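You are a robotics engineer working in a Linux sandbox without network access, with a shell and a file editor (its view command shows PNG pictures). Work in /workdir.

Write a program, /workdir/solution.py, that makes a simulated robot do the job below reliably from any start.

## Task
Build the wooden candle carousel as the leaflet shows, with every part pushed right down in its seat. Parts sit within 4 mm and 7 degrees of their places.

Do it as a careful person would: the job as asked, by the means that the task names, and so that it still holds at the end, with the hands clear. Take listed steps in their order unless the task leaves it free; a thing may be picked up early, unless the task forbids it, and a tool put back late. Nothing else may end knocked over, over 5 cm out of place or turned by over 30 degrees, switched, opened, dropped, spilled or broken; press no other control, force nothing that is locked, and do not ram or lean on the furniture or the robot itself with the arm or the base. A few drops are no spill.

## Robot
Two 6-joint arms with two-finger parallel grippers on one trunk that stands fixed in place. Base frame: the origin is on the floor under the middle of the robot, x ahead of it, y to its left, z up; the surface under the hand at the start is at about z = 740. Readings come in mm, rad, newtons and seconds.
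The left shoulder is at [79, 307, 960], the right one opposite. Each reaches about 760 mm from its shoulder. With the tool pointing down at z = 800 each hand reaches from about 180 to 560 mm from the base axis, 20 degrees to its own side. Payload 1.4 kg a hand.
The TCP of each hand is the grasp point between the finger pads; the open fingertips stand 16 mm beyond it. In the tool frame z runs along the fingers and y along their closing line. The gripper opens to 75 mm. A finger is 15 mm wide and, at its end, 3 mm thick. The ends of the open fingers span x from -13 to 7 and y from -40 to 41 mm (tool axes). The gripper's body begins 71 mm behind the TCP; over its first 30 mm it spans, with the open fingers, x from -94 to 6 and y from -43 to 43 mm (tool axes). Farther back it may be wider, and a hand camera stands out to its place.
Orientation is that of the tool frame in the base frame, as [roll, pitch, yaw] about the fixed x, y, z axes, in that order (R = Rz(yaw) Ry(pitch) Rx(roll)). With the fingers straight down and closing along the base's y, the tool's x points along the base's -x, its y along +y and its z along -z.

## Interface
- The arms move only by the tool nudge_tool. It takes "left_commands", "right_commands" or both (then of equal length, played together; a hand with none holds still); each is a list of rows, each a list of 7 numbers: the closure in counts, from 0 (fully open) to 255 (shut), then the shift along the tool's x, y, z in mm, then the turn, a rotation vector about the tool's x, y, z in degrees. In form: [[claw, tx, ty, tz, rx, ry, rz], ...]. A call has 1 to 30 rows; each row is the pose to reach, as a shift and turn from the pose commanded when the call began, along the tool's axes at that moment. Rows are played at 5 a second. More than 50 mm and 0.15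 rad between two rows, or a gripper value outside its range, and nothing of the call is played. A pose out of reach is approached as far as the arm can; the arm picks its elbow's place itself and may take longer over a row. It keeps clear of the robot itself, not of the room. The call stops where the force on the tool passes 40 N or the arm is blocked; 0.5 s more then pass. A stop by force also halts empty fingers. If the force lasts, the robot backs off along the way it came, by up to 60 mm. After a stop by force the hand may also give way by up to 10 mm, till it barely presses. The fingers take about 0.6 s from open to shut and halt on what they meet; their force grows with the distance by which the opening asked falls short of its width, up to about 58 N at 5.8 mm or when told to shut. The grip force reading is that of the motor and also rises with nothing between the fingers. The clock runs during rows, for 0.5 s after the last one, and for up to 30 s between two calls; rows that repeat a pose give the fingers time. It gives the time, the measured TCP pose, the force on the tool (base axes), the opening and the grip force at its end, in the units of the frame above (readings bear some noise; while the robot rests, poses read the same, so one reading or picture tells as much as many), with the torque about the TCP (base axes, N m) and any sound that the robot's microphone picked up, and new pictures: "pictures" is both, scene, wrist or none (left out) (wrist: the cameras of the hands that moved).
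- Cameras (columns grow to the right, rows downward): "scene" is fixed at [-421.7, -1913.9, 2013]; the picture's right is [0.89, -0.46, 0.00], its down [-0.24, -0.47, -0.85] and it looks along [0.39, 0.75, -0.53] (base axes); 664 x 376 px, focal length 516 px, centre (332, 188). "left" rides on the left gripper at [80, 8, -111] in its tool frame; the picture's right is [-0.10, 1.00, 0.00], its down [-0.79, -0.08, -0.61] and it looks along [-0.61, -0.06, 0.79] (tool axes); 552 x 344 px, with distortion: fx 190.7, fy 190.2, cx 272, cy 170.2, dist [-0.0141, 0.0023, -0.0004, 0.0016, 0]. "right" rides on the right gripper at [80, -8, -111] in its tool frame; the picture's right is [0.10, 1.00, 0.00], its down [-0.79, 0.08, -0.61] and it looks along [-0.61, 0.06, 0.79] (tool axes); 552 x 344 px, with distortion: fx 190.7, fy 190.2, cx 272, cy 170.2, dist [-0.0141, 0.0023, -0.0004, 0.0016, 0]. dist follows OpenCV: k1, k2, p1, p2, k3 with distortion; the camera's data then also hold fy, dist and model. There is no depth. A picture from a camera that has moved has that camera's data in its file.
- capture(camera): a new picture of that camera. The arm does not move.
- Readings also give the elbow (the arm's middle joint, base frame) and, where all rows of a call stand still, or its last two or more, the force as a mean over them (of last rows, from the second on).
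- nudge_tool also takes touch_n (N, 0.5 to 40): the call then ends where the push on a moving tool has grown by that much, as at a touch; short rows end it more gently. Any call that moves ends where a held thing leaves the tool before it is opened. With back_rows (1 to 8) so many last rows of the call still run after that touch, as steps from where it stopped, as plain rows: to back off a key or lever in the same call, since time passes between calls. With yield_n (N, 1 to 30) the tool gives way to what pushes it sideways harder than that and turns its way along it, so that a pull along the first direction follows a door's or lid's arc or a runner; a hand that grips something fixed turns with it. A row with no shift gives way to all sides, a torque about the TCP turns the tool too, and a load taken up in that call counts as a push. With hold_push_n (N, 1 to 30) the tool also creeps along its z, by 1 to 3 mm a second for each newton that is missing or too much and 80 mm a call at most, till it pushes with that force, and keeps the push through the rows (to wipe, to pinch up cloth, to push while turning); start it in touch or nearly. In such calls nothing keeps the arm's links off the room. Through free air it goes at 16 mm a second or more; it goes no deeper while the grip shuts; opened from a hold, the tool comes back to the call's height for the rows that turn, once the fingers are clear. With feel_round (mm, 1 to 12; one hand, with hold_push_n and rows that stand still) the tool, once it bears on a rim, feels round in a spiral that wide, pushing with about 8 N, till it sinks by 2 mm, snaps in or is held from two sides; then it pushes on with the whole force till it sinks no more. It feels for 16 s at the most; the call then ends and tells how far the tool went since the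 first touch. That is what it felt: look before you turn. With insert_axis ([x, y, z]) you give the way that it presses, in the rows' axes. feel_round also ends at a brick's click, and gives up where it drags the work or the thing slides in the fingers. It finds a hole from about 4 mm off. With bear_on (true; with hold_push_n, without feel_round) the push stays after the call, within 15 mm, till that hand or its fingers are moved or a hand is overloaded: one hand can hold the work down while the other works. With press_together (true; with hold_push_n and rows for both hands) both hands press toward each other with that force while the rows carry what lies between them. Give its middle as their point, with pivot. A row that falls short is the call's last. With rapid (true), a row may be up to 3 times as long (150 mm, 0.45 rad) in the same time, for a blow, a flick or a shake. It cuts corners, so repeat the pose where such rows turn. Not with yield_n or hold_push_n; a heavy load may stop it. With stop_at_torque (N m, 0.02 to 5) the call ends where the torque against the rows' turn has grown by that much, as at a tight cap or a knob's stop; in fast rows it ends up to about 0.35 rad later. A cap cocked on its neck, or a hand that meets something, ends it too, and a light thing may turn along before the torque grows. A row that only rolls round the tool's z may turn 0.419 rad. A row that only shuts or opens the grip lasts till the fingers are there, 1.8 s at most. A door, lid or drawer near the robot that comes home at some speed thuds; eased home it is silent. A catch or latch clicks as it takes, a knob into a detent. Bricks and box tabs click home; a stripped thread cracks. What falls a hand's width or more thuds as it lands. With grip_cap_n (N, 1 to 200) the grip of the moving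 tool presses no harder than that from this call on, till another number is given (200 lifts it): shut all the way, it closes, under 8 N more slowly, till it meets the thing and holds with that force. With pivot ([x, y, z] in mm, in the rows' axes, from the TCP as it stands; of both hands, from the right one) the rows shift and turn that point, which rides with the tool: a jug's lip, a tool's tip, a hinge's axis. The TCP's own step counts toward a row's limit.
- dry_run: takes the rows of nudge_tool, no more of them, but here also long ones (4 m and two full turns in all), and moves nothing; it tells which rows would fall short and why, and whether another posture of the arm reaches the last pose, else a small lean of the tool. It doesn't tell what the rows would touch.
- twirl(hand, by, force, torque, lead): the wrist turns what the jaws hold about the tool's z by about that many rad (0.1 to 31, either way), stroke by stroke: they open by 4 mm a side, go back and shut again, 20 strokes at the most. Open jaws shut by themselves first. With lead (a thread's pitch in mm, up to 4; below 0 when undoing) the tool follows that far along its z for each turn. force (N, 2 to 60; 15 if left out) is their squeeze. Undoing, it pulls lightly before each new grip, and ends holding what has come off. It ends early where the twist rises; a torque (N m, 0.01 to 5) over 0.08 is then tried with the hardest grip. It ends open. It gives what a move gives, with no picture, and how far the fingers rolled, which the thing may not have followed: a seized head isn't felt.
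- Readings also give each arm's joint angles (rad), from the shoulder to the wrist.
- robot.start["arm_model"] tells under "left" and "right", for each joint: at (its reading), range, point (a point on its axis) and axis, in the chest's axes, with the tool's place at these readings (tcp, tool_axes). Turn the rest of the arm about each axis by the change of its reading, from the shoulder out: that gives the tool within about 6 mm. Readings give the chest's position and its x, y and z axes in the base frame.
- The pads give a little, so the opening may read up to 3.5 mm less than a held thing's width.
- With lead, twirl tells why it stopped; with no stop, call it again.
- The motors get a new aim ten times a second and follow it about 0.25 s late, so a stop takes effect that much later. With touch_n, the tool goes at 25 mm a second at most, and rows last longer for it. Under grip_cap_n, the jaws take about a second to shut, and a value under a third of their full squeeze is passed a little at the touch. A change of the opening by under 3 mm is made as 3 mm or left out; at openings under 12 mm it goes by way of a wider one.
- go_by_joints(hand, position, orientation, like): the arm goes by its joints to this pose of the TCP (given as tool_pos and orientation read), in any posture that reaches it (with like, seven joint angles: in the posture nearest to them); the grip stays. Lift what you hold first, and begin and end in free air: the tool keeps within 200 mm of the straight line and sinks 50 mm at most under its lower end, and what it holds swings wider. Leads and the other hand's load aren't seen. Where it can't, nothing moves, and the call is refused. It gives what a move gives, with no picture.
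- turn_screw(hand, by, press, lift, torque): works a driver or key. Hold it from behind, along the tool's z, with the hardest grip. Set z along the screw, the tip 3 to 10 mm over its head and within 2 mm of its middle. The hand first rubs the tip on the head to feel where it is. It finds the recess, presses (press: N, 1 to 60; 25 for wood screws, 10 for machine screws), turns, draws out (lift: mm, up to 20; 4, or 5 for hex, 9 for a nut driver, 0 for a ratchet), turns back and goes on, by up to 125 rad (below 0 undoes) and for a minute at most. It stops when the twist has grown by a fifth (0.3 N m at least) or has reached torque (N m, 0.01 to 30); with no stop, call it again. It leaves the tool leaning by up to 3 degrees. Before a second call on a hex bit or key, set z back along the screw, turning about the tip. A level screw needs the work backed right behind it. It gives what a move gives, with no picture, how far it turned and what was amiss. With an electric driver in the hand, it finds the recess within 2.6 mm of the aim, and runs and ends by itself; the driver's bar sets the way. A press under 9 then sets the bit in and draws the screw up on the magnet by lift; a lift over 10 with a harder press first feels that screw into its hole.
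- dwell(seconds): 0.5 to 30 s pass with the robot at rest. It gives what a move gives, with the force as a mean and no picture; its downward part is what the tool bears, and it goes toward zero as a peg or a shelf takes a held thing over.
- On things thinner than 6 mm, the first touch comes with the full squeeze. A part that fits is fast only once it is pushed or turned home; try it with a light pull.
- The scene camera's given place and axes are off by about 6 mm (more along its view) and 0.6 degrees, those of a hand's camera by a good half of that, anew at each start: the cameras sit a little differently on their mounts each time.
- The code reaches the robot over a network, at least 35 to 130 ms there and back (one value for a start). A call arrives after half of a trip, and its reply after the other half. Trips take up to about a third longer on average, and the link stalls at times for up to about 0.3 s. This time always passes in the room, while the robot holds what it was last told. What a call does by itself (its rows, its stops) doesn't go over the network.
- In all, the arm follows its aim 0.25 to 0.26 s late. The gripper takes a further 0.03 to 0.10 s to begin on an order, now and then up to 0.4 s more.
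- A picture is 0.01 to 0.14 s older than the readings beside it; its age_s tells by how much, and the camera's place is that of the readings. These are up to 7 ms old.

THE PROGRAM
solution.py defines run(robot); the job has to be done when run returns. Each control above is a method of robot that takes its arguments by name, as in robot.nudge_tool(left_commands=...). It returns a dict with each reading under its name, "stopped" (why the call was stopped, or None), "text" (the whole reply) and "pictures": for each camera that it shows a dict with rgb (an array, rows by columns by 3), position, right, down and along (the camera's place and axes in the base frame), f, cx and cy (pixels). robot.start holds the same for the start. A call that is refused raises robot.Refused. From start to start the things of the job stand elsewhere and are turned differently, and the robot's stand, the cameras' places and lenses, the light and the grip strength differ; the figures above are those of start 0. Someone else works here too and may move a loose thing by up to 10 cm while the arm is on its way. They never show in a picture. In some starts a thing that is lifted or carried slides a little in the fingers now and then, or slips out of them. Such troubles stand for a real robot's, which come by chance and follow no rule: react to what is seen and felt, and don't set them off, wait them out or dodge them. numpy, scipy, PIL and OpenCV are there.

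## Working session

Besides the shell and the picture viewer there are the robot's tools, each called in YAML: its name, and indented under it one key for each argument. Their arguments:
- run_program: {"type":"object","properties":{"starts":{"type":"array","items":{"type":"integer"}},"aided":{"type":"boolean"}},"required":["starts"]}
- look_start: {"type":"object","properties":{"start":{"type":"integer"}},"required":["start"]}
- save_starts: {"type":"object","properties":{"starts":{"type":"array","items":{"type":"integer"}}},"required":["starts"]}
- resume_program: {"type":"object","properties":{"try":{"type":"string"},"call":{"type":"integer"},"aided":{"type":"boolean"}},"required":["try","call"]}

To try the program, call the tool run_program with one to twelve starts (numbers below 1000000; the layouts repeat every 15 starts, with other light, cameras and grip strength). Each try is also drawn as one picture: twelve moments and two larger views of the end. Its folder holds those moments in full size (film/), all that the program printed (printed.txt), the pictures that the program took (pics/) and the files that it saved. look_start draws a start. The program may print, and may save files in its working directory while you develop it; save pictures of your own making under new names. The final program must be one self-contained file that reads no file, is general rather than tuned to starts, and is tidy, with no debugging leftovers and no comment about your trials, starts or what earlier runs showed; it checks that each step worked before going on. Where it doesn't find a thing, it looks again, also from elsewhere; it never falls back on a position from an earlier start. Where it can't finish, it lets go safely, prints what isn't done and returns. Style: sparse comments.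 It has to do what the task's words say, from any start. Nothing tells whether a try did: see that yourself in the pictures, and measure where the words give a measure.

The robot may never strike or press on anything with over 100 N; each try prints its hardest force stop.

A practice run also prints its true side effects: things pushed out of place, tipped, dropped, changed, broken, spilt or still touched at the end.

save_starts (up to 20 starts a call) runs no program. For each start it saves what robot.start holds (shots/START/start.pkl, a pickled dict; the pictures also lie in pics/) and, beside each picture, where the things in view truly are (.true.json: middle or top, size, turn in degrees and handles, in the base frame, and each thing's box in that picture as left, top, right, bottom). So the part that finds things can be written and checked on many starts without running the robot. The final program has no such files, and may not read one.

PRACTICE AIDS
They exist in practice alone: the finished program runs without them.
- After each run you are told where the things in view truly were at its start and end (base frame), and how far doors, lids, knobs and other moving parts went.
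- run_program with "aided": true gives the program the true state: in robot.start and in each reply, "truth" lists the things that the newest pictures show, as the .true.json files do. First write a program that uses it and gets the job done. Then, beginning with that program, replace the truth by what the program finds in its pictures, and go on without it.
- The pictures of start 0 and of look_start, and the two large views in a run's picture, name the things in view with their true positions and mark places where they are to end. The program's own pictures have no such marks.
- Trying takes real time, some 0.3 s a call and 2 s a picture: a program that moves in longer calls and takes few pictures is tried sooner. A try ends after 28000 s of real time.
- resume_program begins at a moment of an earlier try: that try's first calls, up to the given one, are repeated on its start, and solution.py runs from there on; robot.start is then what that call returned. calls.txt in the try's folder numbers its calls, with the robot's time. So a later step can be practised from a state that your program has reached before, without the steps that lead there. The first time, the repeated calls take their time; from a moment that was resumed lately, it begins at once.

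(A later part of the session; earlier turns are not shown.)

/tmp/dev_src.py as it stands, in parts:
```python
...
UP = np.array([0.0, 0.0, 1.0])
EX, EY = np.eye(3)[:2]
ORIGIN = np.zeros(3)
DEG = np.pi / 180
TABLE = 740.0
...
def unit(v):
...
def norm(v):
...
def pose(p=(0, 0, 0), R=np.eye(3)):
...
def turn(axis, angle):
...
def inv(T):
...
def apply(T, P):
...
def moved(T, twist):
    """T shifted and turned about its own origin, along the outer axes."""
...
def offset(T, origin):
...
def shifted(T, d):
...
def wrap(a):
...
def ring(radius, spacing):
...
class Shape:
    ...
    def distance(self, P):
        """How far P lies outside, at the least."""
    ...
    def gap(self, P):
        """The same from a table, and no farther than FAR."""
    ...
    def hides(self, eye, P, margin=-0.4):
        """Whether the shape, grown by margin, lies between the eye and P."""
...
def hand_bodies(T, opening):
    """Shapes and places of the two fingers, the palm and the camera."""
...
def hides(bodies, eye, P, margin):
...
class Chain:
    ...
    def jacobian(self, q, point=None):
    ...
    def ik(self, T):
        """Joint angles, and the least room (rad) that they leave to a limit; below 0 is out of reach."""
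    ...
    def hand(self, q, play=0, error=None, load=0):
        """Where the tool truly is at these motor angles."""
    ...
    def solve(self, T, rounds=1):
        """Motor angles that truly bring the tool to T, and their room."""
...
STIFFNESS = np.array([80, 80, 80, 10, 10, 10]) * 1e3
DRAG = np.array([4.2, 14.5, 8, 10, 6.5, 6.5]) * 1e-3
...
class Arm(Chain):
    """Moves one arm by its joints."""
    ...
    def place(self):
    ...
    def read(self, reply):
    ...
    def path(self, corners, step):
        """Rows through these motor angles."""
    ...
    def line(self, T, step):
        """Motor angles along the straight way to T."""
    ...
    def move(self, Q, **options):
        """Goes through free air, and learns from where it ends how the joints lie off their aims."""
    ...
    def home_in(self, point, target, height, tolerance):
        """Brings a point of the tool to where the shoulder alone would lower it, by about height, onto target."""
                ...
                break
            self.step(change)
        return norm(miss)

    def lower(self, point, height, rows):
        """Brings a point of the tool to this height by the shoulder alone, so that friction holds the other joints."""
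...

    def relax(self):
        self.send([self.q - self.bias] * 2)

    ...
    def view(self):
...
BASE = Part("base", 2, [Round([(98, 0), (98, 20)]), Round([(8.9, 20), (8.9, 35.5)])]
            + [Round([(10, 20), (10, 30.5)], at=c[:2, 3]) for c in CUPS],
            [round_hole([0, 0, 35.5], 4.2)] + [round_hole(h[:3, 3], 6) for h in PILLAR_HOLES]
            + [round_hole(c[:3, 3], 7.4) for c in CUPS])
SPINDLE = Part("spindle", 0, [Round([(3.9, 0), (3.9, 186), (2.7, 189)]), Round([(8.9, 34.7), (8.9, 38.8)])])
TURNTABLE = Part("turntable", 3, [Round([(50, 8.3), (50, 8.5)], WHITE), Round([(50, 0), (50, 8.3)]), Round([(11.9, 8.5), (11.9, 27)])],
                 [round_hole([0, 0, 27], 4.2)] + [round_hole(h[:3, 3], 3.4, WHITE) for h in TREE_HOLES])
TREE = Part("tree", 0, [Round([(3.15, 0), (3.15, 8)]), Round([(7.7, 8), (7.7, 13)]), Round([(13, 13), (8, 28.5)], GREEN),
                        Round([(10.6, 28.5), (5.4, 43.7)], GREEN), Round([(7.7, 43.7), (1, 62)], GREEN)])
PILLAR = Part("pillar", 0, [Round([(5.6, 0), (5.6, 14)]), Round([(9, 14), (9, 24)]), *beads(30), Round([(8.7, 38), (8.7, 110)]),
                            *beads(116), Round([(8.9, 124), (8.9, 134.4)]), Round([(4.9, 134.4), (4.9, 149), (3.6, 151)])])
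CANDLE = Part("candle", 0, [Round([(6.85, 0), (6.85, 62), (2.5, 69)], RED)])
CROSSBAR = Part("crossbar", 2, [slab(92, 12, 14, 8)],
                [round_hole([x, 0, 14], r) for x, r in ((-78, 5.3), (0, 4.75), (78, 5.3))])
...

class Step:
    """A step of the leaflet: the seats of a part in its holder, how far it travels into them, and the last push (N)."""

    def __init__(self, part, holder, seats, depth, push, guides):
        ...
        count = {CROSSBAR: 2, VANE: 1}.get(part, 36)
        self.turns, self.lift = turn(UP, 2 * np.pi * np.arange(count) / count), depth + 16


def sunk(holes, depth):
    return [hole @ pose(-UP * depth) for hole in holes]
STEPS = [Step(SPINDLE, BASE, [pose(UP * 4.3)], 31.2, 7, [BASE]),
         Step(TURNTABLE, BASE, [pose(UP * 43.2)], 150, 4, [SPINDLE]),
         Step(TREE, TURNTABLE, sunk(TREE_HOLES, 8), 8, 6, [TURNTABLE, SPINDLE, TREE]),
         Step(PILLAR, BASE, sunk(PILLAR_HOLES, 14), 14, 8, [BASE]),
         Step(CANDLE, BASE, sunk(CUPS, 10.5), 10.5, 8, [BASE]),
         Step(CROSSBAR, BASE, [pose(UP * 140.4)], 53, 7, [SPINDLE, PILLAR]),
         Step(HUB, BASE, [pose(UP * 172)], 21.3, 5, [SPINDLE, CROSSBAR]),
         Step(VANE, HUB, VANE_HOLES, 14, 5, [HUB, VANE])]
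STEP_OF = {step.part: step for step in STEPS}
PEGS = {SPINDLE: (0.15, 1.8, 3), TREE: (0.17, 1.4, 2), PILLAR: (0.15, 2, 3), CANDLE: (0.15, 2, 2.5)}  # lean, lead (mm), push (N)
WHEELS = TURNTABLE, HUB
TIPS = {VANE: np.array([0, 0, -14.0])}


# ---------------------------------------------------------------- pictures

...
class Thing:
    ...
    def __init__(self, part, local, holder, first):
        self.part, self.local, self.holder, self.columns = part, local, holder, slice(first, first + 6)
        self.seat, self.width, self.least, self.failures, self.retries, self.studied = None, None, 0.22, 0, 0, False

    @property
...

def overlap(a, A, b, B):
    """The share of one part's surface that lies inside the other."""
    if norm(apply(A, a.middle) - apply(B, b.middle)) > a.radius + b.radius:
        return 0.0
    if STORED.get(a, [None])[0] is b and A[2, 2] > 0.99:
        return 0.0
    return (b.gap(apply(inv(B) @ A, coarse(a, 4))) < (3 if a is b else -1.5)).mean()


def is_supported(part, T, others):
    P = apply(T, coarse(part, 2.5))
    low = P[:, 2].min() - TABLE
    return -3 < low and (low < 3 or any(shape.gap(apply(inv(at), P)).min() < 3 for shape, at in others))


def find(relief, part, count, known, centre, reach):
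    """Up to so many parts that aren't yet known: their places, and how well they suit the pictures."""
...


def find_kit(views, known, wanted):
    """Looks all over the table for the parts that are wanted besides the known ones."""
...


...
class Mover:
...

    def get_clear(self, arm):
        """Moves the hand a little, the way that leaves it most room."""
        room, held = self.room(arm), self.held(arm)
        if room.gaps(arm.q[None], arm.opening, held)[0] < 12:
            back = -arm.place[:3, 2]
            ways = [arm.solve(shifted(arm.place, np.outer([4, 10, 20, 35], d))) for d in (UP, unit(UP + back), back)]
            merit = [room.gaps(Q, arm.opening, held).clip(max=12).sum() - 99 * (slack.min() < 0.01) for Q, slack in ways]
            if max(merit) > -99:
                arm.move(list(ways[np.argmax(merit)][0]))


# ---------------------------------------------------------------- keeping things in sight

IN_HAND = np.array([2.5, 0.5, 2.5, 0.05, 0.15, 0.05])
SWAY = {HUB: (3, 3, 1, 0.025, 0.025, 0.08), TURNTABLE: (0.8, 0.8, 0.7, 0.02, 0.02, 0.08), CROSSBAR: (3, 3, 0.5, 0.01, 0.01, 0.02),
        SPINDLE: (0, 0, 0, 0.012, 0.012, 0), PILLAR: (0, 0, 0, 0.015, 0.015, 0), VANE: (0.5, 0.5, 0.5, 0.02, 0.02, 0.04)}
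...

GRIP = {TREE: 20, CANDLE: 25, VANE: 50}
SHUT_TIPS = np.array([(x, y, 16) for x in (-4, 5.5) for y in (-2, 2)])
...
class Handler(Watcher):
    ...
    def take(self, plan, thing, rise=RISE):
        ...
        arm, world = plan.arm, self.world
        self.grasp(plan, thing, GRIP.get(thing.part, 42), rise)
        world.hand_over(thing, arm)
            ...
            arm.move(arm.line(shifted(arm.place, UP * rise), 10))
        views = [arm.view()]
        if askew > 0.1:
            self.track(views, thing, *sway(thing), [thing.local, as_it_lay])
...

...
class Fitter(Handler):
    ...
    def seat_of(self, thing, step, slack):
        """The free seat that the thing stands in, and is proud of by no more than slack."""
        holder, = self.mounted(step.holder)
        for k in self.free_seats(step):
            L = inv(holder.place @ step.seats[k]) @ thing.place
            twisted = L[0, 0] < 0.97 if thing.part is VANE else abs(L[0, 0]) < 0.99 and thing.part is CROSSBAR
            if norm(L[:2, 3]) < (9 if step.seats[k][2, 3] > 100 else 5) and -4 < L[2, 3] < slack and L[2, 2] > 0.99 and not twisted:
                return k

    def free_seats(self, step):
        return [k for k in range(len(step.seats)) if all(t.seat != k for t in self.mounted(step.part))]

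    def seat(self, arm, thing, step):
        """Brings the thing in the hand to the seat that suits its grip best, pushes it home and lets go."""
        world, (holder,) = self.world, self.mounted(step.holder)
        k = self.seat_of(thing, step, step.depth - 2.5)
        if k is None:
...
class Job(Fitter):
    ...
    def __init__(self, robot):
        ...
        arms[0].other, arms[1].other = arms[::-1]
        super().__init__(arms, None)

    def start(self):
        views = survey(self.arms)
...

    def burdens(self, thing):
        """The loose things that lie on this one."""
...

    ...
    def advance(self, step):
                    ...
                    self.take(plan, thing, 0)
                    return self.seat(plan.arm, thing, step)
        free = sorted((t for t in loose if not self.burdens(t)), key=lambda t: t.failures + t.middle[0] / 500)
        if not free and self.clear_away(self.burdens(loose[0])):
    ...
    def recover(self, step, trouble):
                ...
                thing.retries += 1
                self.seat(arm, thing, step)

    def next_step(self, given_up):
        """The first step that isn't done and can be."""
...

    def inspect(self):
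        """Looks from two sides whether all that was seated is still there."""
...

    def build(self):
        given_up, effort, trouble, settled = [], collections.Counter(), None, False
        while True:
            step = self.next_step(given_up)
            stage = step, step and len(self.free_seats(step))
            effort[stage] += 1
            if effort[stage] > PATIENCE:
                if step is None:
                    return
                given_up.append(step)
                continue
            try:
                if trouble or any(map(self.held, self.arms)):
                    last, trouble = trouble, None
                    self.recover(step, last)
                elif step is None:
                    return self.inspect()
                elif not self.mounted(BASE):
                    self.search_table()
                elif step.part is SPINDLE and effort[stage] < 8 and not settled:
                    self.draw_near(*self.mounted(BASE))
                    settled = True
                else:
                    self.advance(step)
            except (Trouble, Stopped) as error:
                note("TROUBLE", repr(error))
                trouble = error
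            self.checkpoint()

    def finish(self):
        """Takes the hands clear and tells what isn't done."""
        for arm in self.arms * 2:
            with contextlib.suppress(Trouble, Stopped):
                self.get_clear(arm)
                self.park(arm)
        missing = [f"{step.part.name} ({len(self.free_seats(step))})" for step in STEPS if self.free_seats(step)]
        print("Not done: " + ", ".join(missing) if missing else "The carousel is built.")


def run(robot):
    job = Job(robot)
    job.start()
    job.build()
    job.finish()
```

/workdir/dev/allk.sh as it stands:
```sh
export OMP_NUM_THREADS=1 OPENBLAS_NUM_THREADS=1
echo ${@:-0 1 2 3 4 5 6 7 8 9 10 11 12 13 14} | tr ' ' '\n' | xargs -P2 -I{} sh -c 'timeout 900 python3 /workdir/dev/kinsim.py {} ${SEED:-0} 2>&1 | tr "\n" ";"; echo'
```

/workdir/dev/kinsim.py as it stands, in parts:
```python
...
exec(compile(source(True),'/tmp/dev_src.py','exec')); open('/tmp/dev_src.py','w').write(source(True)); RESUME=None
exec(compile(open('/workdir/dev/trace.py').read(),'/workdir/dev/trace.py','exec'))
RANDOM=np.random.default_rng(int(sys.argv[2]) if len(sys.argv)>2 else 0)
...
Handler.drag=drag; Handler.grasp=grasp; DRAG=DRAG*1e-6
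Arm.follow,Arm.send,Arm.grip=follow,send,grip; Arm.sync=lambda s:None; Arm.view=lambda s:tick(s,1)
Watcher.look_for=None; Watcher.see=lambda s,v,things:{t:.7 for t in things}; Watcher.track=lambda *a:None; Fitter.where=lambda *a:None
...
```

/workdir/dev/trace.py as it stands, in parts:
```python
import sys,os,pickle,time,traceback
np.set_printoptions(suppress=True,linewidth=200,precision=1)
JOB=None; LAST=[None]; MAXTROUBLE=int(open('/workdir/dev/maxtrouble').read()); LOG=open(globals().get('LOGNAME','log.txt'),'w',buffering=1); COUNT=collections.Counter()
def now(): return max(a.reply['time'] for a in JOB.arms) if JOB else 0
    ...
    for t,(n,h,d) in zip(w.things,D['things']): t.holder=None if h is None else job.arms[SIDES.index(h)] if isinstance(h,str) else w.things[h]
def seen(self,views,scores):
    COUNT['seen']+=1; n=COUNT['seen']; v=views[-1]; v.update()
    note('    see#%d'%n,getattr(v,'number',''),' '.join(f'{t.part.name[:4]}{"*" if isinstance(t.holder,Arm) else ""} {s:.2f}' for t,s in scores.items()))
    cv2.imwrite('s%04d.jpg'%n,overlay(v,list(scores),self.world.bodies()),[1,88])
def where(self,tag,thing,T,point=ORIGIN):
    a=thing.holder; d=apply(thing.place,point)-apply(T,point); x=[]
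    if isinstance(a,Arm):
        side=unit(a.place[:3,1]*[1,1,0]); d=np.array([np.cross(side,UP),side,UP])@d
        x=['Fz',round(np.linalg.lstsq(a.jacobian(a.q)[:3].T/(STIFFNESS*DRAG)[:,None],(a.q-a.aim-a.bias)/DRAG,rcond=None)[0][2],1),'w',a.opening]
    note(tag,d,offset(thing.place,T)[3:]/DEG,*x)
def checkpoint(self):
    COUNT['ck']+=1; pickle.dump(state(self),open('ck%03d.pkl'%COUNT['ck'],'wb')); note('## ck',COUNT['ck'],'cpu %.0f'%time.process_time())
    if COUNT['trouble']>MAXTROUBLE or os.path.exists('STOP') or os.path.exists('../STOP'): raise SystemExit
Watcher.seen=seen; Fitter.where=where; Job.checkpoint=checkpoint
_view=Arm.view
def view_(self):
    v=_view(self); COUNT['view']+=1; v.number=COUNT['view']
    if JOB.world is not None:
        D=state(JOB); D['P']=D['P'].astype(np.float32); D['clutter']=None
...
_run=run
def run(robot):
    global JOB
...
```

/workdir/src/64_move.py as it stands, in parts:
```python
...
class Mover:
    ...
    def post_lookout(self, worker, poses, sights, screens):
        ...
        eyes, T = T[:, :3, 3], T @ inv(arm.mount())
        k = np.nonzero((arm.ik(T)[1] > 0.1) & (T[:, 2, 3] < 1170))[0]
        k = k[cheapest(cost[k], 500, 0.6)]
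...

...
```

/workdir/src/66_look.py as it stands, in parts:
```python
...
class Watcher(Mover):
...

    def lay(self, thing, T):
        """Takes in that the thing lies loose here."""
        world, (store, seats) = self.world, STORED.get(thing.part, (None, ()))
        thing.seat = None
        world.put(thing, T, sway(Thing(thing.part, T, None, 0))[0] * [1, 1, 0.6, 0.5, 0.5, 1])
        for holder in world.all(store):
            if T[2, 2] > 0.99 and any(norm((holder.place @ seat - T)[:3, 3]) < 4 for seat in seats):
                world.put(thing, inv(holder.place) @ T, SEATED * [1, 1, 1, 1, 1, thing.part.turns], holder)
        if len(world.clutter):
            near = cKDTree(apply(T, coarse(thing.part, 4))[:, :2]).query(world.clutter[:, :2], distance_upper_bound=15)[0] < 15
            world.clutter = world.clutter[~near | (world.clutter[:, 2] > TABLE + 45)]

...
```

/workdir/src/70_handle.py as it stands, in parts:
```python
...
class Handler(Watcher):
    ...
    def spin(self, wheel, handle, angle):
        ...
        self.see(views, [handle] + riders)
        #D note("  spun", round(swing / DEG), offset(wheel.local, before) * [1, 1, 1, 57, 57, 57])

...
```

```bash
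cd /workdir && cp -r src /tmp/src_bak3 && cat > src/75_seat.py <<'EOF'

# ---------------------------------------------------------------- seating

TRIES = 1.2 * np.array([(0, 0), (0, 0), (-1, 0), (1, 0), (0, 1), (0, -1), (-2, 0), (2, 0)])


def towards(A, B, count):
    return list(moved(A, np.linspace(0, 1, count + 1)[1:, None] * offset(B, A)))


class Unfit(Trouble):
    """The thing can't be seated as it lies in the hand."""


class Fitting:
    """Brings the thing in one hand into a seat, while the other hand's camera watches from the side."""

    def __init__(self, job, thing, step, seat):
        self.job, self.world, self.thing, self.arm, self.step, self.seat = job, job.world, thing, thing.holder, step, seat
        self.holder, = job.mounted(step.holder)
        self.tip = TIPS.get(thing.part, ORIGIN)

    def goal(self, above=0.0):
        return shifted(self.holder.place @ self.seat, UP * above)

    def tool(self, place):
        return place @ inv(self.thing.local)

    def post_lookout(self, place):
        poses = self.tool(np.array([place, self.goal(), self.goal(self.step.lift)]))
        sights = apply(self.goal(4), (self.step.mouths[:, None] + 7 * ring(1, 1)).reshape(-1, 3))
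        screens = [t.body for t in self.world.things if t.seat is not None]
        self.job.post_lookout(self.arm, np.r_[poses, poses[1:2] @ BACK], sights, screens)
        self.watch()

    def look(self):
        views = [arm.view() for arm in (self.arm.other, self.arm) if arm is self.arm or not is_parked(arm)]
        guides = [t for part in self.step.guides for t in self.job.mounted(part) if t is not self.thing]
        return self.job.see(views, [self.thing, *guides])

    def watch(self):
        if self.job.has_lost(self.arm):
            raise Trouble("the thing has left the hand")
        scores = self.look()
        if scores.get(self.thing, 1) < 0.15 or scores.get(self.holder, 1) < self.holder.least:
            raise Trouble("the thing or its holder isn't where it should be")

    def ease_and_watch(self):
        self.arm.relax()
        self.world.loosen(self.thing, 0.4 * IN_HAND, sway(self.thing)[1])
        self.watch()

    def press(self, places, forces):
        """Leads the thing through these places, pushing with these forces."""
        places, forces = np.array([*places, places[-1]]), np.array([*forces, forces[-1]])
        Q, slack = self.arm.solve(self.tool(places), 2)
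        if slack.min() < 0:
            raise Trouble("out of reach")
        self.arm.follow(Q, (apply(places, self.tip), forces))

    def tried_off(self, k):
        side = unit(self.arm.place[:3, 1] * [1, 1, 0])
        return TRIES[k] @ [np.cross(side, UP), side]

    def line_up(self, point, mouth):
        """Holds a point of the thing just over a mouth, which is a pose that each look corrects."""
        arm, thing = self.arm, self.thing
        for look in range(4):
            T, before = shifted(mouth(), UP * 5) @ pose(-point), apply(thing.place, point)
            if not look or norm(offset(T, thing.place) * [0.005, 0.005, 0.003, 1, 1, 1]) > 0.045:
                arm.move(arm.line(self.tool(T), 8))
            arm.home_in(apply(thing.local, point), mouth()[:3, 3], 4, 0.4)
            #D self.where("   homed", mouth() @ pose(-point), point)
            if look == 3 or look and norm((apply(thing.place, point) - before) * [1, 1, 0.3]) < 2:
                return
            self.watch()
            #D self.where("   seen", mouth() @ pose(-point), point)

    def has_entered(self, point, mouth):
        """Looks whether a point of the thing has sunk into a mouth. If not, lifts it again."""
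        self.ease_and_watch()
        #D self.where("   entered?", mouth() @ pose(-point), point)
        sunk_by = mouth()[:3, 3] - apply(self.thing.place, point)
        if sunk_by[2] > 3 and norm(sunk_by[:2]) < 8:
            return True
        self.arm.move(self.arm.line(shifted(self.arm.place, UP * max(6 + sunk_by[2], 3)), 4))
        return False

    def slip_in(self):
        """Leans a peg so that its edge dips into the hole, slides it to the wall and stands it up."""
        arm, thing, (angle, lead, push) = self.arm, self.thing, PEGS[self.thing.part]

        def leaning(way, shift, by):
            return moved(self.goal(self.step.depth), np.r_[shift, np.cross(UP, way) * by])

        side = unit(self.tool(self.goal())[:3, 1] * [1, 1, 0])
        T = self.tool(np.array([leaning(s * side, UP * z - s * side * lead, angle) for s in (1, -1) for z in (5, -2)]))
        Q, slack = arm.solve(T)
        room = Room(self.world, arm)
        merit = np.min([room.fingers(T, arm.opening) + 4, room.body(T), room.links(Q), 100 * slack], 0).reshape(2, 2).min(1)
        way = side * (1, -1)[merit.argmax()]
        angle *= 0.6 if merit.max() < 3 else 1
        self.post_lookout(leaning(way, UP * 5, angle))
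        for k in range(len(TRIES)):
            self.line_up(ORIGIN, lambda: leaning(way, self.tried_off(k) - way * lead, angle))
            level = self.goal(self.step.depth)[2, 3]
            if arm.feel_down(thing.local[:3, 3], level - np.array([1, 3, 5])):
                off = self.tried_off(k) + UP * np.clip(thing.place[2, 3] - level, -3, 1)
                touching, dipped, upright, inside = (leaning(way, off + shift, by) for shift, by in (
                    (-way * lead, angle), (0.5 * way - 0.5 * UP, angle), (-2.5 * UP, 0), (-6.5 * UP, 0)))
                #D self.where("   touch", leaning(way, -way * lead, angle))
                self.press(towards(touching, dipped, 4), [0.18 * j * way - UP * push for j in range(1, 5)])
                #D self.where("   slid", leaning(way, ORIGIN, angle))
                self.press(towards(dipped, upright, 6) + towards(upright, inside, 2),
                           [0.12 * max(5 - j, 0) * way - UP * push for j in range(8)])
            if self.has_entered(ORIGIN, lambda: self.goal(self.step.depth)):
                return
        raise Trouble("the hole wasn't found")

    def peck(self, point, mouth):
        """Lowers a point of the thing into a mouth; where it doesn't sink, tries round about."""
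        arm, thing = self.arm, self.thing
        for k in range(len(TRIES)):
            self.line_up(point, lambda: shifted(mouth(), self.tried_off(k)))
            level = mouth()[2, 3]
            for depth in (3, 7):
                arm.lower(apply(thing.local, point), level - depth, 3)
                #D self.where("   sunk", mouth() @ pose(-point), point)
            if -4.5 < apply(thing.place, point)[2] - level < -1.8:
                self.press([shifted(thing.place, -UP * 2.5)], [-UP * 2.5])
                #D self.where("   pushed", mouth() @ pose(-point), point)
            if self.has_entered(point, mouth):
                return
        raise Trouble("the hole wasn't found")

    def span_pillars(self):
        """Brings the crossbar, which is on the spindle, over the peg near the hand and then over the far one."""
        end = np.sign(inv(self.thing.local)[0, 3])
        pillars = sorted(self.job.mounted(PILLAR), key=lambda t: norm(t.middle - apply(self.thing.place, 78 * end * EX)))

        def on_peg(k):
            tip = apply(pillars[k].place, UP * 151)
            along = unit((tip - pillars[1 - k].place[:3, 3]) * [1, 1, 0]) * end * (-1) ** k
            return pose(tip, np.array([along, np.cross(UP, along), UP]).T) @ turn(EY, end * 11 / 156)

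        self.peck(78 * end * EX, lambda: on_peg(0))
        self.peck(-78 * end * EX, lambda: on_peg(1))

    def enter(self):
        part = self.thing.part
        if part in PEGS:
            self.slip_in()
        else:
            self.post_lookout(self.goal(self.step.depth + 5))
            if part is VANE:
                self.peck(self.tip, self.goal)
            else:
                spindle, = self.job.mounted(SPINDLE)
                self.peck(ORIGIN, lambda: pose(apply(spindle.place, UP * 189), self.goal()[:3, :3]))
        if part is CROSSBAR:
            self.span_pillars()
        if part in PEGS or part is VANE:
            self.world.loosen(self.holder, [0, 0, 0, 0, 0, 0.1 * (self.holder.part in WHEELS)])
            self.world.pin(self.thing, self.holder, self.seat, [0.7, 0.7, 999, 99, 99, 99])

    def push_home(self):
        """Brings a thing that has entered its seat right down."""
        arm, thing, step = self.arm, self.thing, self.step
        if thing.place[2, 3] > self.goal(30)[2, 3]:
            arm.move(arm.line(self.tool(self.goal(6)), 8))
        for k in range(3):
            down = self.goal(-1.5)
            count = int(abs(thing.place[2, 3] - down[2, 3]) / 4) + 1
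            rock = [moved(down, np.r_[0, 0, 0, 0.025 * k * d]) for d in (EX, EY, -EX, -EY)] * bool(k)
            self.press(towards(thing.place, down, count) + rock + [down] * 2,
                       [-UP * (1.5 + k)] * count + [-UP * step.push * (1 + 0.4 * k)] * (2 + len(rock)))
            #D self.where("   pressed", self.goal())
            self.ease_and_watch()
            #D self.where("   eased", self.goal())
            proud = thing.place[2, 3] - self.goal()[2, 3]
            if proud < 1.7 + 0.4 * k:
                return
        if proud > step.depth - 3:
            raise Trouble("it didn't go in")

    def release(self):
        """Lets go and sees whether the thing sits right."""
        job, world, thing = self.job, self.world, self.thing
        world.hand_over(thing, self.holder)
        world.loosen(thing, [0.7, 0.7, 1, 0.02, 0.02, 0.03 * bool(thing.part.turns)])
        thing.seat = min(job.free_seats(self.step), key=lambda k: norm((self.step.seats[k] - self.seat)[:3, 3]))
        thing.releases += 1
        job.let_go(self.arm, opening_for(thing.width))
        if self.look().get(thing, 1) < 0.3 and job.look_for(thing, []) and thing.seat is None:
            raise Trouble("it has left its seat")
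        #D self.where("  released", self.goal())
        if not sits_in(thing, self.goal(), 2 + 0.5 * thing.releases):
            thing.seat = None
            raise Trouble("it doesn't sit right")
        play = 0.4 + 0.6 * np.array(SWAY.get(thing.part, [0] * 6)[:3])
        world.pin(thing, self.holder, self.seat, np.r_[play, 0.02, 0.02, 0.05 if thing.part is VANE else 99])


def sits_in(thing, seat, slack):
    """Whether the thing stands in this seat, and is proud of it by no more than slack."""
    L = inv(seat) @ thing.place
    twisted = L[0, 0] < 0.97 if thing.part is VANE else abs(L[0, 0]) < 0.99 and thing.part is CROSSBAR
    return norm(L[:2, 3]) < (9 if seat[2, 3] > TABLE + 100 else 6) and -4 < L[2, 3] < slack and L[2, 2] > 0.985 and not twisted


class Fitter(Handler):
    """Knows the seats, and which of them are taken."""

    def mounted(self, part):
        return [t for t in self.world.all(part) if t.seat is not None or part is BASE]

    def free_seats(self, step):
        return [k for k in range(len(step.seats)) if all(t.seat != k for t in self.mounted(step.part))]

    def open_seats(self, step):
        """All ways in which a part could sit in a free seat, in its holder's frame, and their costs. Far seats come first."""
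        holder, = self.mounted(step.holder)
        free = np.array([step.seats[k] for k in self.free_seats(step)])
        near = -(holder.place @ free)[:, 0, 3] * (step.holder is BASE)
        return (free[:, None] @ step.turns).reshape(-1, 4, 4), np.repeat((near - near.min()) / 12, len(step.turns))

    def entered_seat(self, thing, step):
        """The free seat that the thing has entered, if any."""
        holder, = self.mounted(step.holder)
        for k in self.free_seats(step):
            if sits_in(thing, holder.place @ step.seats[k], {CROSSBAR: 16.6}.get(step.part, step.depth) - 3):
                turns = step.seats[k] @ step.turns
                return turns[np.argmax((holder.place @ turns)[:, :3, 0] @ thing.place[:3, 0])]

    def seat(self, thing, step):
        """Brings the thing in a hand to the seat that suits its grip best, pushes it home and lets go."""
        arm, (holder,) = thing.holder, self.mounted(step.holder)
        seat = self.entered_seat(thing, step)
        if seat is None:
            self.get_clear(arm)
            seats, cost = self.open_seats(step)
            cost = cost + self.goal_costs(arm, thing, holder.place @ seats, step)
            if not np.isfinite(cost).any():
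                raise Unfit
            fitting = Fitting(self, thing, step, seats[cost.argmin()])
            #D note("seat", thing.part.name, fitting.goal()[:3, 3], round(cost.min(), 1))
            self.approach(arm, fitting.tool(fitting.goal(step.lift)), fitting.goal()[:3, 3])
            if self.goal_costs(arm, thing, fitting.goal()[None], step, 0.02)[0] == np.inf:
                raise Trouble("the seat doesn't suit the grip any more")
            self.travel(arm, fitting.tool(fitting.goal(step.lift)))
            fitting.enter()
        else:
            fitting = Fitting(self, thing, step, seat)
            #D note("seat", thing.part.name, fitting.goal()[:3, 3], "engaged")
            fitting.post_lookout(thing.place)
        fitting.push_home()
        fitting.release()
EOF
cat > /tmp/e1.py <<'EOF'
import sys; sys.path.insert(0,'/workdir/dev'); from ed import *
sub('15','''        self.turns, self.lift = turn(UP, 2 * np.pi * np.arange(count) / count), depth + 16
''','''        self.turns, self.lift = turn(UP, 2 * np.pi * np.arange(count) / count), depth + 16
        more = {TURNTABLE: [UP * 27], CROSSBAR: [(-78, 0, 16.6), (78, 0, 16.6)]}.get(part, [])
        self.mouths = np.array([TIPS.get(part, ORIGIN) + UP * depth, *more])
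''')
sub('15','TIPS = {VANE: np.array([0, 0, -14.0])}\n','')
sub('15','\n\nclass Step:','TIPS = {VANE: np.array([0, 0, -14.0])}\n\n\nclass Step:')
sub('15','150, 4, [SPINDLE])','150, 4, [BASE, SPINDLE])')
sub('15','[TURNTABLE, SPINDLE, TREE]','[BASE, TURNTABLE, SPINDLE, TREE]')
sub('15','[SPINDLE, PILLAR]','[BASE, SPINDLE, PILLAR]')
sub('15','[SPINDLE, CROSSBAR]','[BASE, SPINDLE, CROSSBAR]')
sub('15','[HUB, VANE])','[BASE, HUB, VANE])')
sub('15','WHEELS = TURNTABLE, HUB\n','''WHEELS = TURNTABLE, HUB
BUILT = {s.part: (s.holder, [seat @ T for seat in s.seats for T in s.turns[:36 // s.part.turns if s.part in WHEELS else 1]]) for s in STEPS}
''')
sub('40','''        self.seat, self.width, self.least, self.failures, self.retries, self.studied = None, None, 0.22, 0, 0, False
''','''        self.seat, self.width, self.least, self.studied = None, None, 0.22, False
        self.failures = self.retries = self.releases = 0
''')
sub('12','''    def relax(self):''','''    def feel_down(self, point, heights):
        """Lowers a point of the tool to these heights until the other joints give way. Tells whether they have."""
        start = self.q
        for height in heights:
            self.lower(point, height, 2)
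            if norm(self.jacobian(self.q, apply(self.place, point))[:3] @ ((self.q - start) * [1, 0, 1, 1, 1, 1])) > 0.3:
                return True
        return False

    def relax(self):''')
sub('12','''            self.step(change)
        return norm(miss)
''','''            self.step(change)
        #D note("    home_in", _, miss, sink)
''')
sub('70','GRIP = {TREE: 20, CANDLE: 25, VANE: 50}','GRIP = {TREE: 30, VANE: 50}')
sub('70','GRIP.get(thing.part, 42)','GRIP.get(thing.part, 43)')
cut('70','''        views = [arm.view()]
        self.track(views, wheel''','        #D note("  spun"','''        self.see([arm.view()], self.world.all(BASE) + self.world.all(SPINDLE) + riders)
''')
cut('64','    def get_clear(self, arm):',None,'''    def get_clear(self, arm):
        """Draws what the hand holds out of any seat, then moves the hand a little, the way that leaves it most room."""
        room, held = self.room(arm), self.held(arm)
        if held:
            Q, slack = arm.solve(shifted(arm.place, np.outer(np.arange(0, 180, 6), UP)), 2)
            free = (room.load(held.part, arm.hand(Q) @ held.local) > 0.5).argmax()
            if free and slack[:free + 1].min() > 0:
                arm.move(list(Q[1:free + 1]))
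        if room.gaps(arm.q[None], arm.opening, held)[0] < (5 if held else 12):
            back = -arm.place[:3, 2]
            ways = [arm.solve(shifted(arm.place, np.outer([4, 10, 20, 35], d))) for d in (UP, unit(UP + back), back)]
            merit = [room.gaps(Q, arm.opening, held).clip(max=12).sum() - 999 * (slack.min() < 0.01) for Q, slack in ways]
            if max(merit) > -500:
                arm.move(list(ways[np.argmax(merit)][0]))
''')
# finder: the carousel's own seats
cut('62','def overlap(a, A, b, B):','def is_supported','''def overlap(a, A, b, B):
    """The share of one part's surface that lies inside the other."""
    if norm(apply(A, a.middle) - apply(B, b.middle)) > a.radius + b.radius:
        return 0.0
    return (b.gap(apply(inv(B) @ A, coarse(a, 4))) < (3 if a is b else -1.5)).mean()


def seat_at(part, T, holders):
    """Among the bodies, the one that has a seat for the part at T."""
    for store, seats in (STORED.get(part, (None, ())), BUILT.get(part, (None, ()))):
        for k, (shape, at) in enumerate(holders):
            if shape is store and T[2, 2] > 0.99 and any(norm((at @ seat - T)[:3, 3]) < 4 for seat in seats):
                return k


''')
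cut('62','def find(relief','def find_kit','''def is_possible(part, T, others):
    if seat_at(part, T, others) is not None:
        return all(overlap(part, T, *body) < 0.12 for body in others if body[0] is part)
    return all(overlap(part, T, *body) < 0.12 for body in others) and is_supported(part, T, others)


def find(relief, part, count, known, centre, reach):
    """Up to so many parts that aren't yet known: their places, and how well they suit the pictures."""
    found, tried = [], []
    for stage, least in ((STORED, 0.5 if part is VANE else 0.38), ("usual", 0.52), (BUILT, 0.47), ("usual", 0.47),
                         ("fallen", 0.47), ("wider", 0.36)):
        if len(found) == count:
            break
        others = known + [(part, T) for T, _ in found]
        if stage in (STORED, BUILT):
            store, seats = stage.get(part, (None, ()))
            tried += [examine(part, at @ seat, relief.views, others, SEATED, False) for shape, at in known if shape is store
                      for seat in seats if norm(apply(at @ seat, part.middle)[:2] - centre[:2]) < reach]
        elif stage == "wider":
            likely = [T for T, _ in sorted(tried, key=lambda t: -t[1]) if all(overlap(part, T, *body) < 0.3 for body in others)]
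            tried += [examine(part, T, relief.views, others, leeway(part) * [4, 1.5, 1, 1, 1, 1.5]) for T in likely[:4] * 2]
        elif stances(part, stage == "usual"):
            wanted = (count - len(found) + 2) * (5 if part is VANE else 2)
            guesses = relief.guesses(part, stances(part, stage == "usual"), centre, reach, wanted)
            tried += [examine(part, T, relief.views, others, leeway(part)) for T in guesses]
        rated = [(T, score - 0.12 * ramp(norm((T[:3, 3] - centre)[:2]), 300, 500)) for T, score in tried]
        for T, score in sorted(rated, key=lambda t: -t[1]):
            if len(found) < count and score > least and is_possible(part, T, others):
                found.append((T, score))
                others.append((part, T))
                relief.erase(part, T)
    return found


''')
cut('66','    def lay(self, thing, T):','        if len(world.clutter):','''    def lay(self, thing, T):
        """Takes in that the thing lies here."""
        world, k = self.world, seat_at(thing.part, T, self.world.bodies())
        thing.seat, thing.holder, thing.local = None, None, T
        world.put(thing, T, sway(thing)[0] * [1, 1, 0.6, 0.5, 0.5, 1])
        if k is not None:
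            holder, step = world.things[k], STEP_OF[thing.part]
            world.put(thing, inv(holder.place) @ T, SEATED * [1, 1, 1, 1, 1, bool(thing.part.turns)], holder)
            if holder.part is step.holder:
                thing.seat = int(np.argmin([norm((seat - thing.local)[:3, 3]) for seat in step.seats]))
''')
sub('80','''        super().__init__(arms, None)
''','''        super().__init__(arms, None)
        self.effort, self.given_up, self.settled = collections.Counter(), set(), False
''')
cut('80','''        world, (holder,) = self.world, self.mounted(step.holder)
        loose =''','        free = sorted','''        holder, = self.mounted(step.holder)
        loose = self.loose(step.part)
        for thing in loose:
            if self.entered_seat(thing, step) is not None:
                plan = carry_plan(self.rooms([thing]), thing, thing.place[None], 0)
                if plan.arm:
                    self.take(plan, thing, 0)
                    return self.seat(thing, step)
''')
sub('80','return self.seat(plan.arm, thing, step)','return self.seat(thing, step)')
sub('80','self.seat(arm, thing, step)','self.seat(thing, step)')
sub('80','    def burdens(self, thing):','''    def loose(self, part):
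        return [t for t in self.world.all(part) if t.seat is None]

    def burdens(self, thing):''')
cut('80','    def next_step(self, given_up):','    def inspect','''    def next_step(self):
        """The first step that isn't done and can be."""
        for step in STEPS:
            if step.part.name not in self.given_up and self.free_seats(step):
                if all(part is step.part or part is BASE or not self.free_seats(STEP_OF[part]) for part in step.guides):
                    return step

''')
cut('80','    def build(self):','def run(robot)','''    def build(self):
        trouble = None
        while True:
            step = self.next_step()
            stage = step and (step.part.name, len(self.free_seats(step)))
            self.effort[stage] += 1
            if self.effort[stage] > PATIENCE:
                if step is None:
                    return
                self.given_up.add(step.part.name)
                continue
            try:
                if trouble or any(map(self.held, self.arms)):
                    last, trouble = trouble, None
                    self.recover(step, last)
                elif step is None:
                    self.inspect()
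                    if self.next_step() is None:
                        return
                elif not self.mounted(BASE) or not self.loose(step.part):
                    self.effort[stage] += 4
                    self.search_table()
                elif step.part is SPINDLE and self.effort[stage] < 8 and not self.settled:
                    self.draw_near(*self.mounted(BASE))
                    self.settled = True
                else:
                    self.advance(step)
            except (Trouble, Stopped, ValueError) as error:
                #D note("TROUBLE", repr(error) if not isinstance(error, ValueError) else traceback.format_exc())
                trouble = error
            #D self.checkpoint()

    def put_down_anywhere(self, arm):
        """Lowers what the hand holds until it is about to touch, and lets go."""
        thing = self.held(arm)
        Q, slack = arm.solve(shifted(arm.place, np.outer(np.arange(0, 400, 4), -UP)))
        free = np.cumprod((self.room(arm).gaps(Q, arm.opening, thing) > 0) & (slack > 0.01)).sum()
        if free:
            arm.move(list(Q[:free]))
        self.world.hand_over(thing, None)
        self.let_go(arm, opening_for(thing.width))

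    def finish(self):
        """Takes the hands clear and tells what isn't done."""
        for arm in self.arms * 2:
            with contextlib.suppress(Trouble, Stopped):
                if self.held(arm):
                    self.put_down_anywhere(arm)
                self.get_clear(arm)
                self.park(arm)
        missing = [f"{step.part.name} ({len(self.free_seats(step))})" for step in STEPS if self.free_seats(step)]
        print("Not done: " + ", ".join(missing) if missing else "The carousel is built.")


''')
sub('80','''    job.start()
    job.build()
    job.finish()''','''    try:
        job.start()
    except Stopped as error:
        return print("Nothing is done: the arms can't look over the table:", error)
    try:
        job.build()
    finally:
        job.finish()''')
EOF
python3 /tmp/e1.py && python3 - <<'EOF'
s=open('/workdir/dev/trace.py').read()
s=s.replace("MAXTROUBLE=int(open('/workdir/dev/maxtrouble').read()); ","T0=time.time(); ")
a=s.index('def seen('); b=s.index('_view=Arm.view')
s=s[:a]+'''def seen(self,views,scores):
    COUNT['seen']+=1; n=COUNT['seen']
    note('    see#%d'%n,'v'+','.join(str(getattr(v,'number','')) for v in views),' '.join(f'{t.part.name[:4]}{"*" if isinstance(t.holder,Arm) else ""} {s:.2f}' for t,s in scores.items()))
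    for v,tag in zip(views[::-1],'sh'):
        v.update(); cv2.imwrite(tag+'%04d.jpg'%n,overlay(v,list(scores),self.world.bodies()),[1,88])
def where(self,tag,T,point=ORIGIN):
    thing,a=self.thing,self.arm; d=apply(thing.place,point)-apply(T,point)
    side=unit(a.place[:3,1]*[1,1,0]); d=np.array([np.cross(side,UP),side,UP])@d
    x=['Fz',round(np.linalg.lstsq(a.jacobian(a.q)[:3].T/(STIFFNESS*DRAG)[:,None],(a.q-a.aim-a.bias)/DRAG,rcond=None)[0][2],1),'w',a.opening]
    note(tag,d,offset(thing.place,T)[3:]/DEG,*x)
def checkpoint(self):
    COUNT['ck']+=1; pickle.dump(state(self),open('ck%03d.pkl'%COUNT['ck'],'wb')); note('## ck',COUNT['ck'],'cpu %.0f'%time.process_time(),'real %.0f'%(time.time()-T0),'rss',resource.getrusage(0).ru_maxrss//1024)
    L=eval(open('/workdir/dev/limits').read()) if hasattr(self.arms[0].robot,'capture') else dict(trouble=40)
    COUNT.setdefault('t0',now()); step=self.next_step()
    if COUNT['trouble']>L['trouble'] or now()-COUNT['t0']>L.get('sim',1e9) or time.time()-T0>L.get('real',1e9) or (step and step.part.name==L.get('until')):
        self.finish=lambda:None; raise SystemExit
Watcher.seen=seen; Fitting.where=where; Job.checkpoint=checkpoint
'''+s[b:]
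s=s.replace('import sys,os,pickle,time,traceback','import sys,os,pickle,time,traceback,resource')
open('/workdir/dev/trace.py','w').write(s)
s=open('/workdir/dev/kinsim.py').read().replace('Fitter.where=','Fitting.where=').replace("Arm.view=lambda s:tick(s,1)","Arm.view=lambda s:tick(s,1); Arm.feel_down=lambda s,p,h:s.lower(p,h[0]+1,2) or True")
open('/workdir/dev/kinsim.py','w').write(s)
EOF
echo "dict(trouble=8,sim=2400,real=3900)" > dev/limits; rm dev/maxtrouble; export OMP_NUM_THREADS=1 OPENBLAS_NUM_THREADS=1; python3 dev/build.py dev && time sh dev/allk.sh 0 1; grep -h "lookout" /tmp/k0/log.txt | cut -c1-120
```

```text
2997 lines
The carousel is built.;1 t 1195 cpu 96 {'trou': 0, 't0': 25.3, 'spin': 1, 'turn': 1, 'tree': 3, 'pill': 2, 'cand': 4, 'cros': 3, 'hub': 1, 'vane': 6} trouble 0 tight 0;
The carousel is built.;0 t 1213 cpu 96 {'trou': 0, 't0': 23.900000000000002, 'spin': 1, 'turn': 1, 'tree': 4, 'nowa': 3, 'pill': 2, 'cand': 4, 'cros': 2, 'hub': 1, 'vane': 6} trouble 0 tight 0;
  50.9   lookout 500 6 (np.float64(3.8), array([247.,  40.,  99.]))
 111.1   lookout 500 40 (np.float64(4.8), array([ 189.,   34., -104.]))
 170.3   lookout 500 10 (np.float64(3.4), array([235.,  33.,  94.]))
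 228.3   lookout 500 2 (np.float64(4.3), array([237.,  32., 114.]))
 314.7   lookout 500 10 (np.float64(4.7), array([228.,  46., 112.]))
 372.5   lookout 500 6 (np.float64(4.4), array([294.,  32.,  98.]))
 430.5   lookout 500 5 (np.float64(8.1), array([ 259.,   54., -103.]))
 489.5   lookout 500 2 (np.float64(12.2), array([271.,  34., 104.]))
 548.1   lookout 500 14 (np.float64(4.3), array([268.,  48., -95.]))
 604.0   lookout 500 0
 646.1   lookout 500 0
 734.4   lookout 500 19 (np.float64(4.7), array([ 247.,   13., -105.]))
 811.2   lookout 500 16 (np.float64(3.7), array([252.,  34.,  94.]))
 865.4   lookout 500 22 (np.float64(3.6), array([230.,  37., -86.]))
 919.8   lookout 500 13 (np.float64(4.3), array([269.,  31., -95.]))
 973.8   lookout 500 17 (np.float64(10.0), array([340.,  30., -79.]))
1035.6   lookout 500 31 (np.float64(3.0), array([208.,  35., -92.]))
1098.8   lookout 500 40 (np.float64(4.5), array([213.,  31., 120.]))
1160.6   lookout 500 33 (np.float64(6.2), array([290.,  34., -80.]))
real	1m42.973s
user	3m10.920s
sys	0m1.267s
```

```bash
cd /workdir && cat > /tmp/e2.py <<'EOF'
import sys; sys.path.insert(0,'/workdir/dev'); from ed import *
cut('64','''        k = np.nonzero((arm.ik(T)[1] > 0.1)''','    def get_clear','''        Q, slack = arm.ik(T)
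        cost += penalty(slack, 0.1, 0.2) + np.where(T[:, 2, 3] < 1170, 0, np.inf)
        room, free = Room(self.world, arm, spacing=5, postures=[worker.q, *worker.solve(poses)[0]]), []
        for k in np.array_split(cheapest(cost, 4000, 0.8), 10):
            if len(free) < 30 and len(k):
                k = k[room.links(Q[k]) > 15]
                Q[k], slack = arm.solve(T[k])
                cost[k] += penalty(room.gaps(Q[k], arm.opening), 15, 28) + penalty(slack, 0.05, 0.1)
                free += list(k[np.isfinite(cost[k])])
        screens = screens + hand_bodies(poses[0], worker.opening)
        free = sorted(sorted(free, key=cost.take)[:50], key=lambda k: cost[k] + 8 * hides(screens, eyes[k], sights, 2).mean())
        #D note("  lookout", np.isfinite(cost).sum(), len(free), *[f"c{cost[k]:.1f} hid {hides(screens, eyes[k], sights, 2).mean():.1f} d{distance[k]:.0f} el{slope[k] / DEG:.0f} az{wrap(heading[k] - np.arctan2(*across[1::-1])) / DEG:.0f}" for k in free[:1]])
        for k in free[:4]:
            with contextlib.suppress(Trouble):
                return self.go(arm, Q[k])

''')
EOF
python3 /tmp/e2.py; export OMP_NUM_THREADS=1 OPENBLAS_NUM_THREADS=1; time sh dev/allk.sh 0 2; grep -h "lookout\|NOWAY" /tmp/k0/log.txt /tmp/k2/log.txt | cut -c1-150
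```

```text
The carousel is built.;0 t 1262 cpu 102 {'trou': 0, 't0': 23.900000000000002, 'spin': 1, 'turn': 1, 'tree': 4, 'pill': 2, 'cand': 4, 'nowa': 5, 'cros': 2, 'hub': 1, 'vane': 7} trouble 0 tight 0;
The carousel is built.;2 t 1465 cpu 153 {'trou': 0, 't0': 24.900000000000002, 'spin': 1, 'turn': 1, 'tree': 4, 'pill': 2, 'cand': 4, 'cros': 1, 'hub': 2, 'vane': 15} trouble 0 tight 0;
  50.9   lookout 5825 50 c3.8 hid 0.0 d247 el40 az99
 110.1   lookout 6433 50 c3.2 hid 0.2 d204 el28 az-97
 169.3   lookout 6416 47 c3.8 hid 0.0 d250 el30 az98
 229.3   lookout 4767 38 c3.3 hid 0.0 d195 el35 az96
 314.1   lookout 6627 32 c4.8 hid 0.0 d200 el53 az116
 372.9   lookout 6760 50 c4.4 hid 0.0 d268 el43 az81
 431.9   lookout 6871 33 c4.8 hid 0.0 d283 el37 az-75
 488.1   lookout 7176 50 c6.2 hid 0.0 d283 el45 az125
 540.0   lookout 6490 50 c3.9 hid 0.0 d212 el42 az111
 593.7   lookout 5757 35 c3.8 hid 0.0 d263 el36 az89
 648.4   lookout 3756 30 c5.8 hid 0.0 d333 el30 az82
 648.4 NOWAY 24 right [ 289. -509. 1038.   94. -140.  934.] f [30. 30.] b [30. 30.] l [319.7  19.9] h None slack [26.8 32.7]
 648.4 NOWAY 10 right [ 289. -509. 1038.   94. -140.  934.] f [30. 30.] b [30. 30.] l [319.7  19.9] h None slack [26.8 32.7]
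 648.4 NOWAY 24 right [ 289. -509. 1038.  -17. -228.  837.] f [30. 30.] b [30.  26.5] l [319.7  69.7] h None slack [26.8 41.5]
 648.4 NOWAY 10 right [ 289. -509. 1038.  -17. -228.  837.] f [30. 30.] b [30.  26.5] l [319.7  69.7] h None slack [26.8 41.5]
 648.4 NOWAY 24 right [ 289. -509. 1038.   94. -154.  935.] f [30. 30.] b [30.  29.5] l [319.7  20.1] h None slack [26.8 26.3]
 751.0   lookout 5242 50 c4.6 hid 0.0 d264 el20 az-104
 828.4   lookout 3371 39 c3.3 hid 0.0 d173 el24 az84
 882.4   lookout 4716 50 c3.3 hid 0.0 d208 el29 az-97
 941.6   lookout 4810 47 c4.2 hid 0.0 d282 el33 az-100
 995.4   lookout 4708 50 c7.2 hid 0.2 d390 el40 az-64
1058.2   lookout 5122 31 c3.5 hid 0.0 d216 el23 az-96
1118.4   lookout 4962 50 c4.8 hid 0.0 d288 el22 az104
1210.1   lookout 4797 50 c5.5 hid 0.2 d258 el37 az-57
  52.1   lookout 7991 50 c3.5 hid 0.0 d188 el12 az94
 113.9   lookout 6758 50 c3.2 hid 0.2 d195 el39 az103
 171.8   lookout 6495 50 c4.5 hid 0.0 d280 el21 az-90
 229.4   lookout 7759 35 c3.7 hid 0.0 d256 el34 az87
 313.6   lookout 7778 34 c4.6 hid 0.0 d297 el45 az86
 367.0   lookout 7762 50 c4.1 hid 0.0 d252 el26 az77
 422.5   lookout 7690 50 c3.3 hid 0.0 d214 el30 az97
 483.3   lookout 4510 50 c5.4 hid 0.0 d301 el32 az-117
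 544.3   lookout 7405 50 c4.3 hid 0.0 d295 el35 az94
 597.6   lookout 7693 50 c3.6 hid 0.0 d189 el23 az76
 652.9   lookout 7393 50 c3.9 hid 0.0 d226 el32 az102
 715.1   lookout 4469 36 c4.3 hid 0.0 d264 el19 az-87
 827.8   lookout 3939 50 c3.7 hid 0.0 d235 el35 az-75
 882.6   lookout 3867 43 c4.4 hid 0.0 d305 el36 az-87
 941.1   lookout 4448 50 c4.3 hid 0.0 d267 el25 az-90
1027.3   lookout 3994 50 c3.3 hid 0.0 d188 el38 az-82
1187.8   lookout 4186 50 c3.4 hid 0.0 d212 el39 az-82
1276.4   lookout 4357 50 c5.5 hid 0.0 d280 el19 az-73
1409.8   lookout 4080 50 c3.9 hid 0.0 d258 el36 az-81
real	2m44.071s
user	4m13.917s
sys	0m1.513s
```

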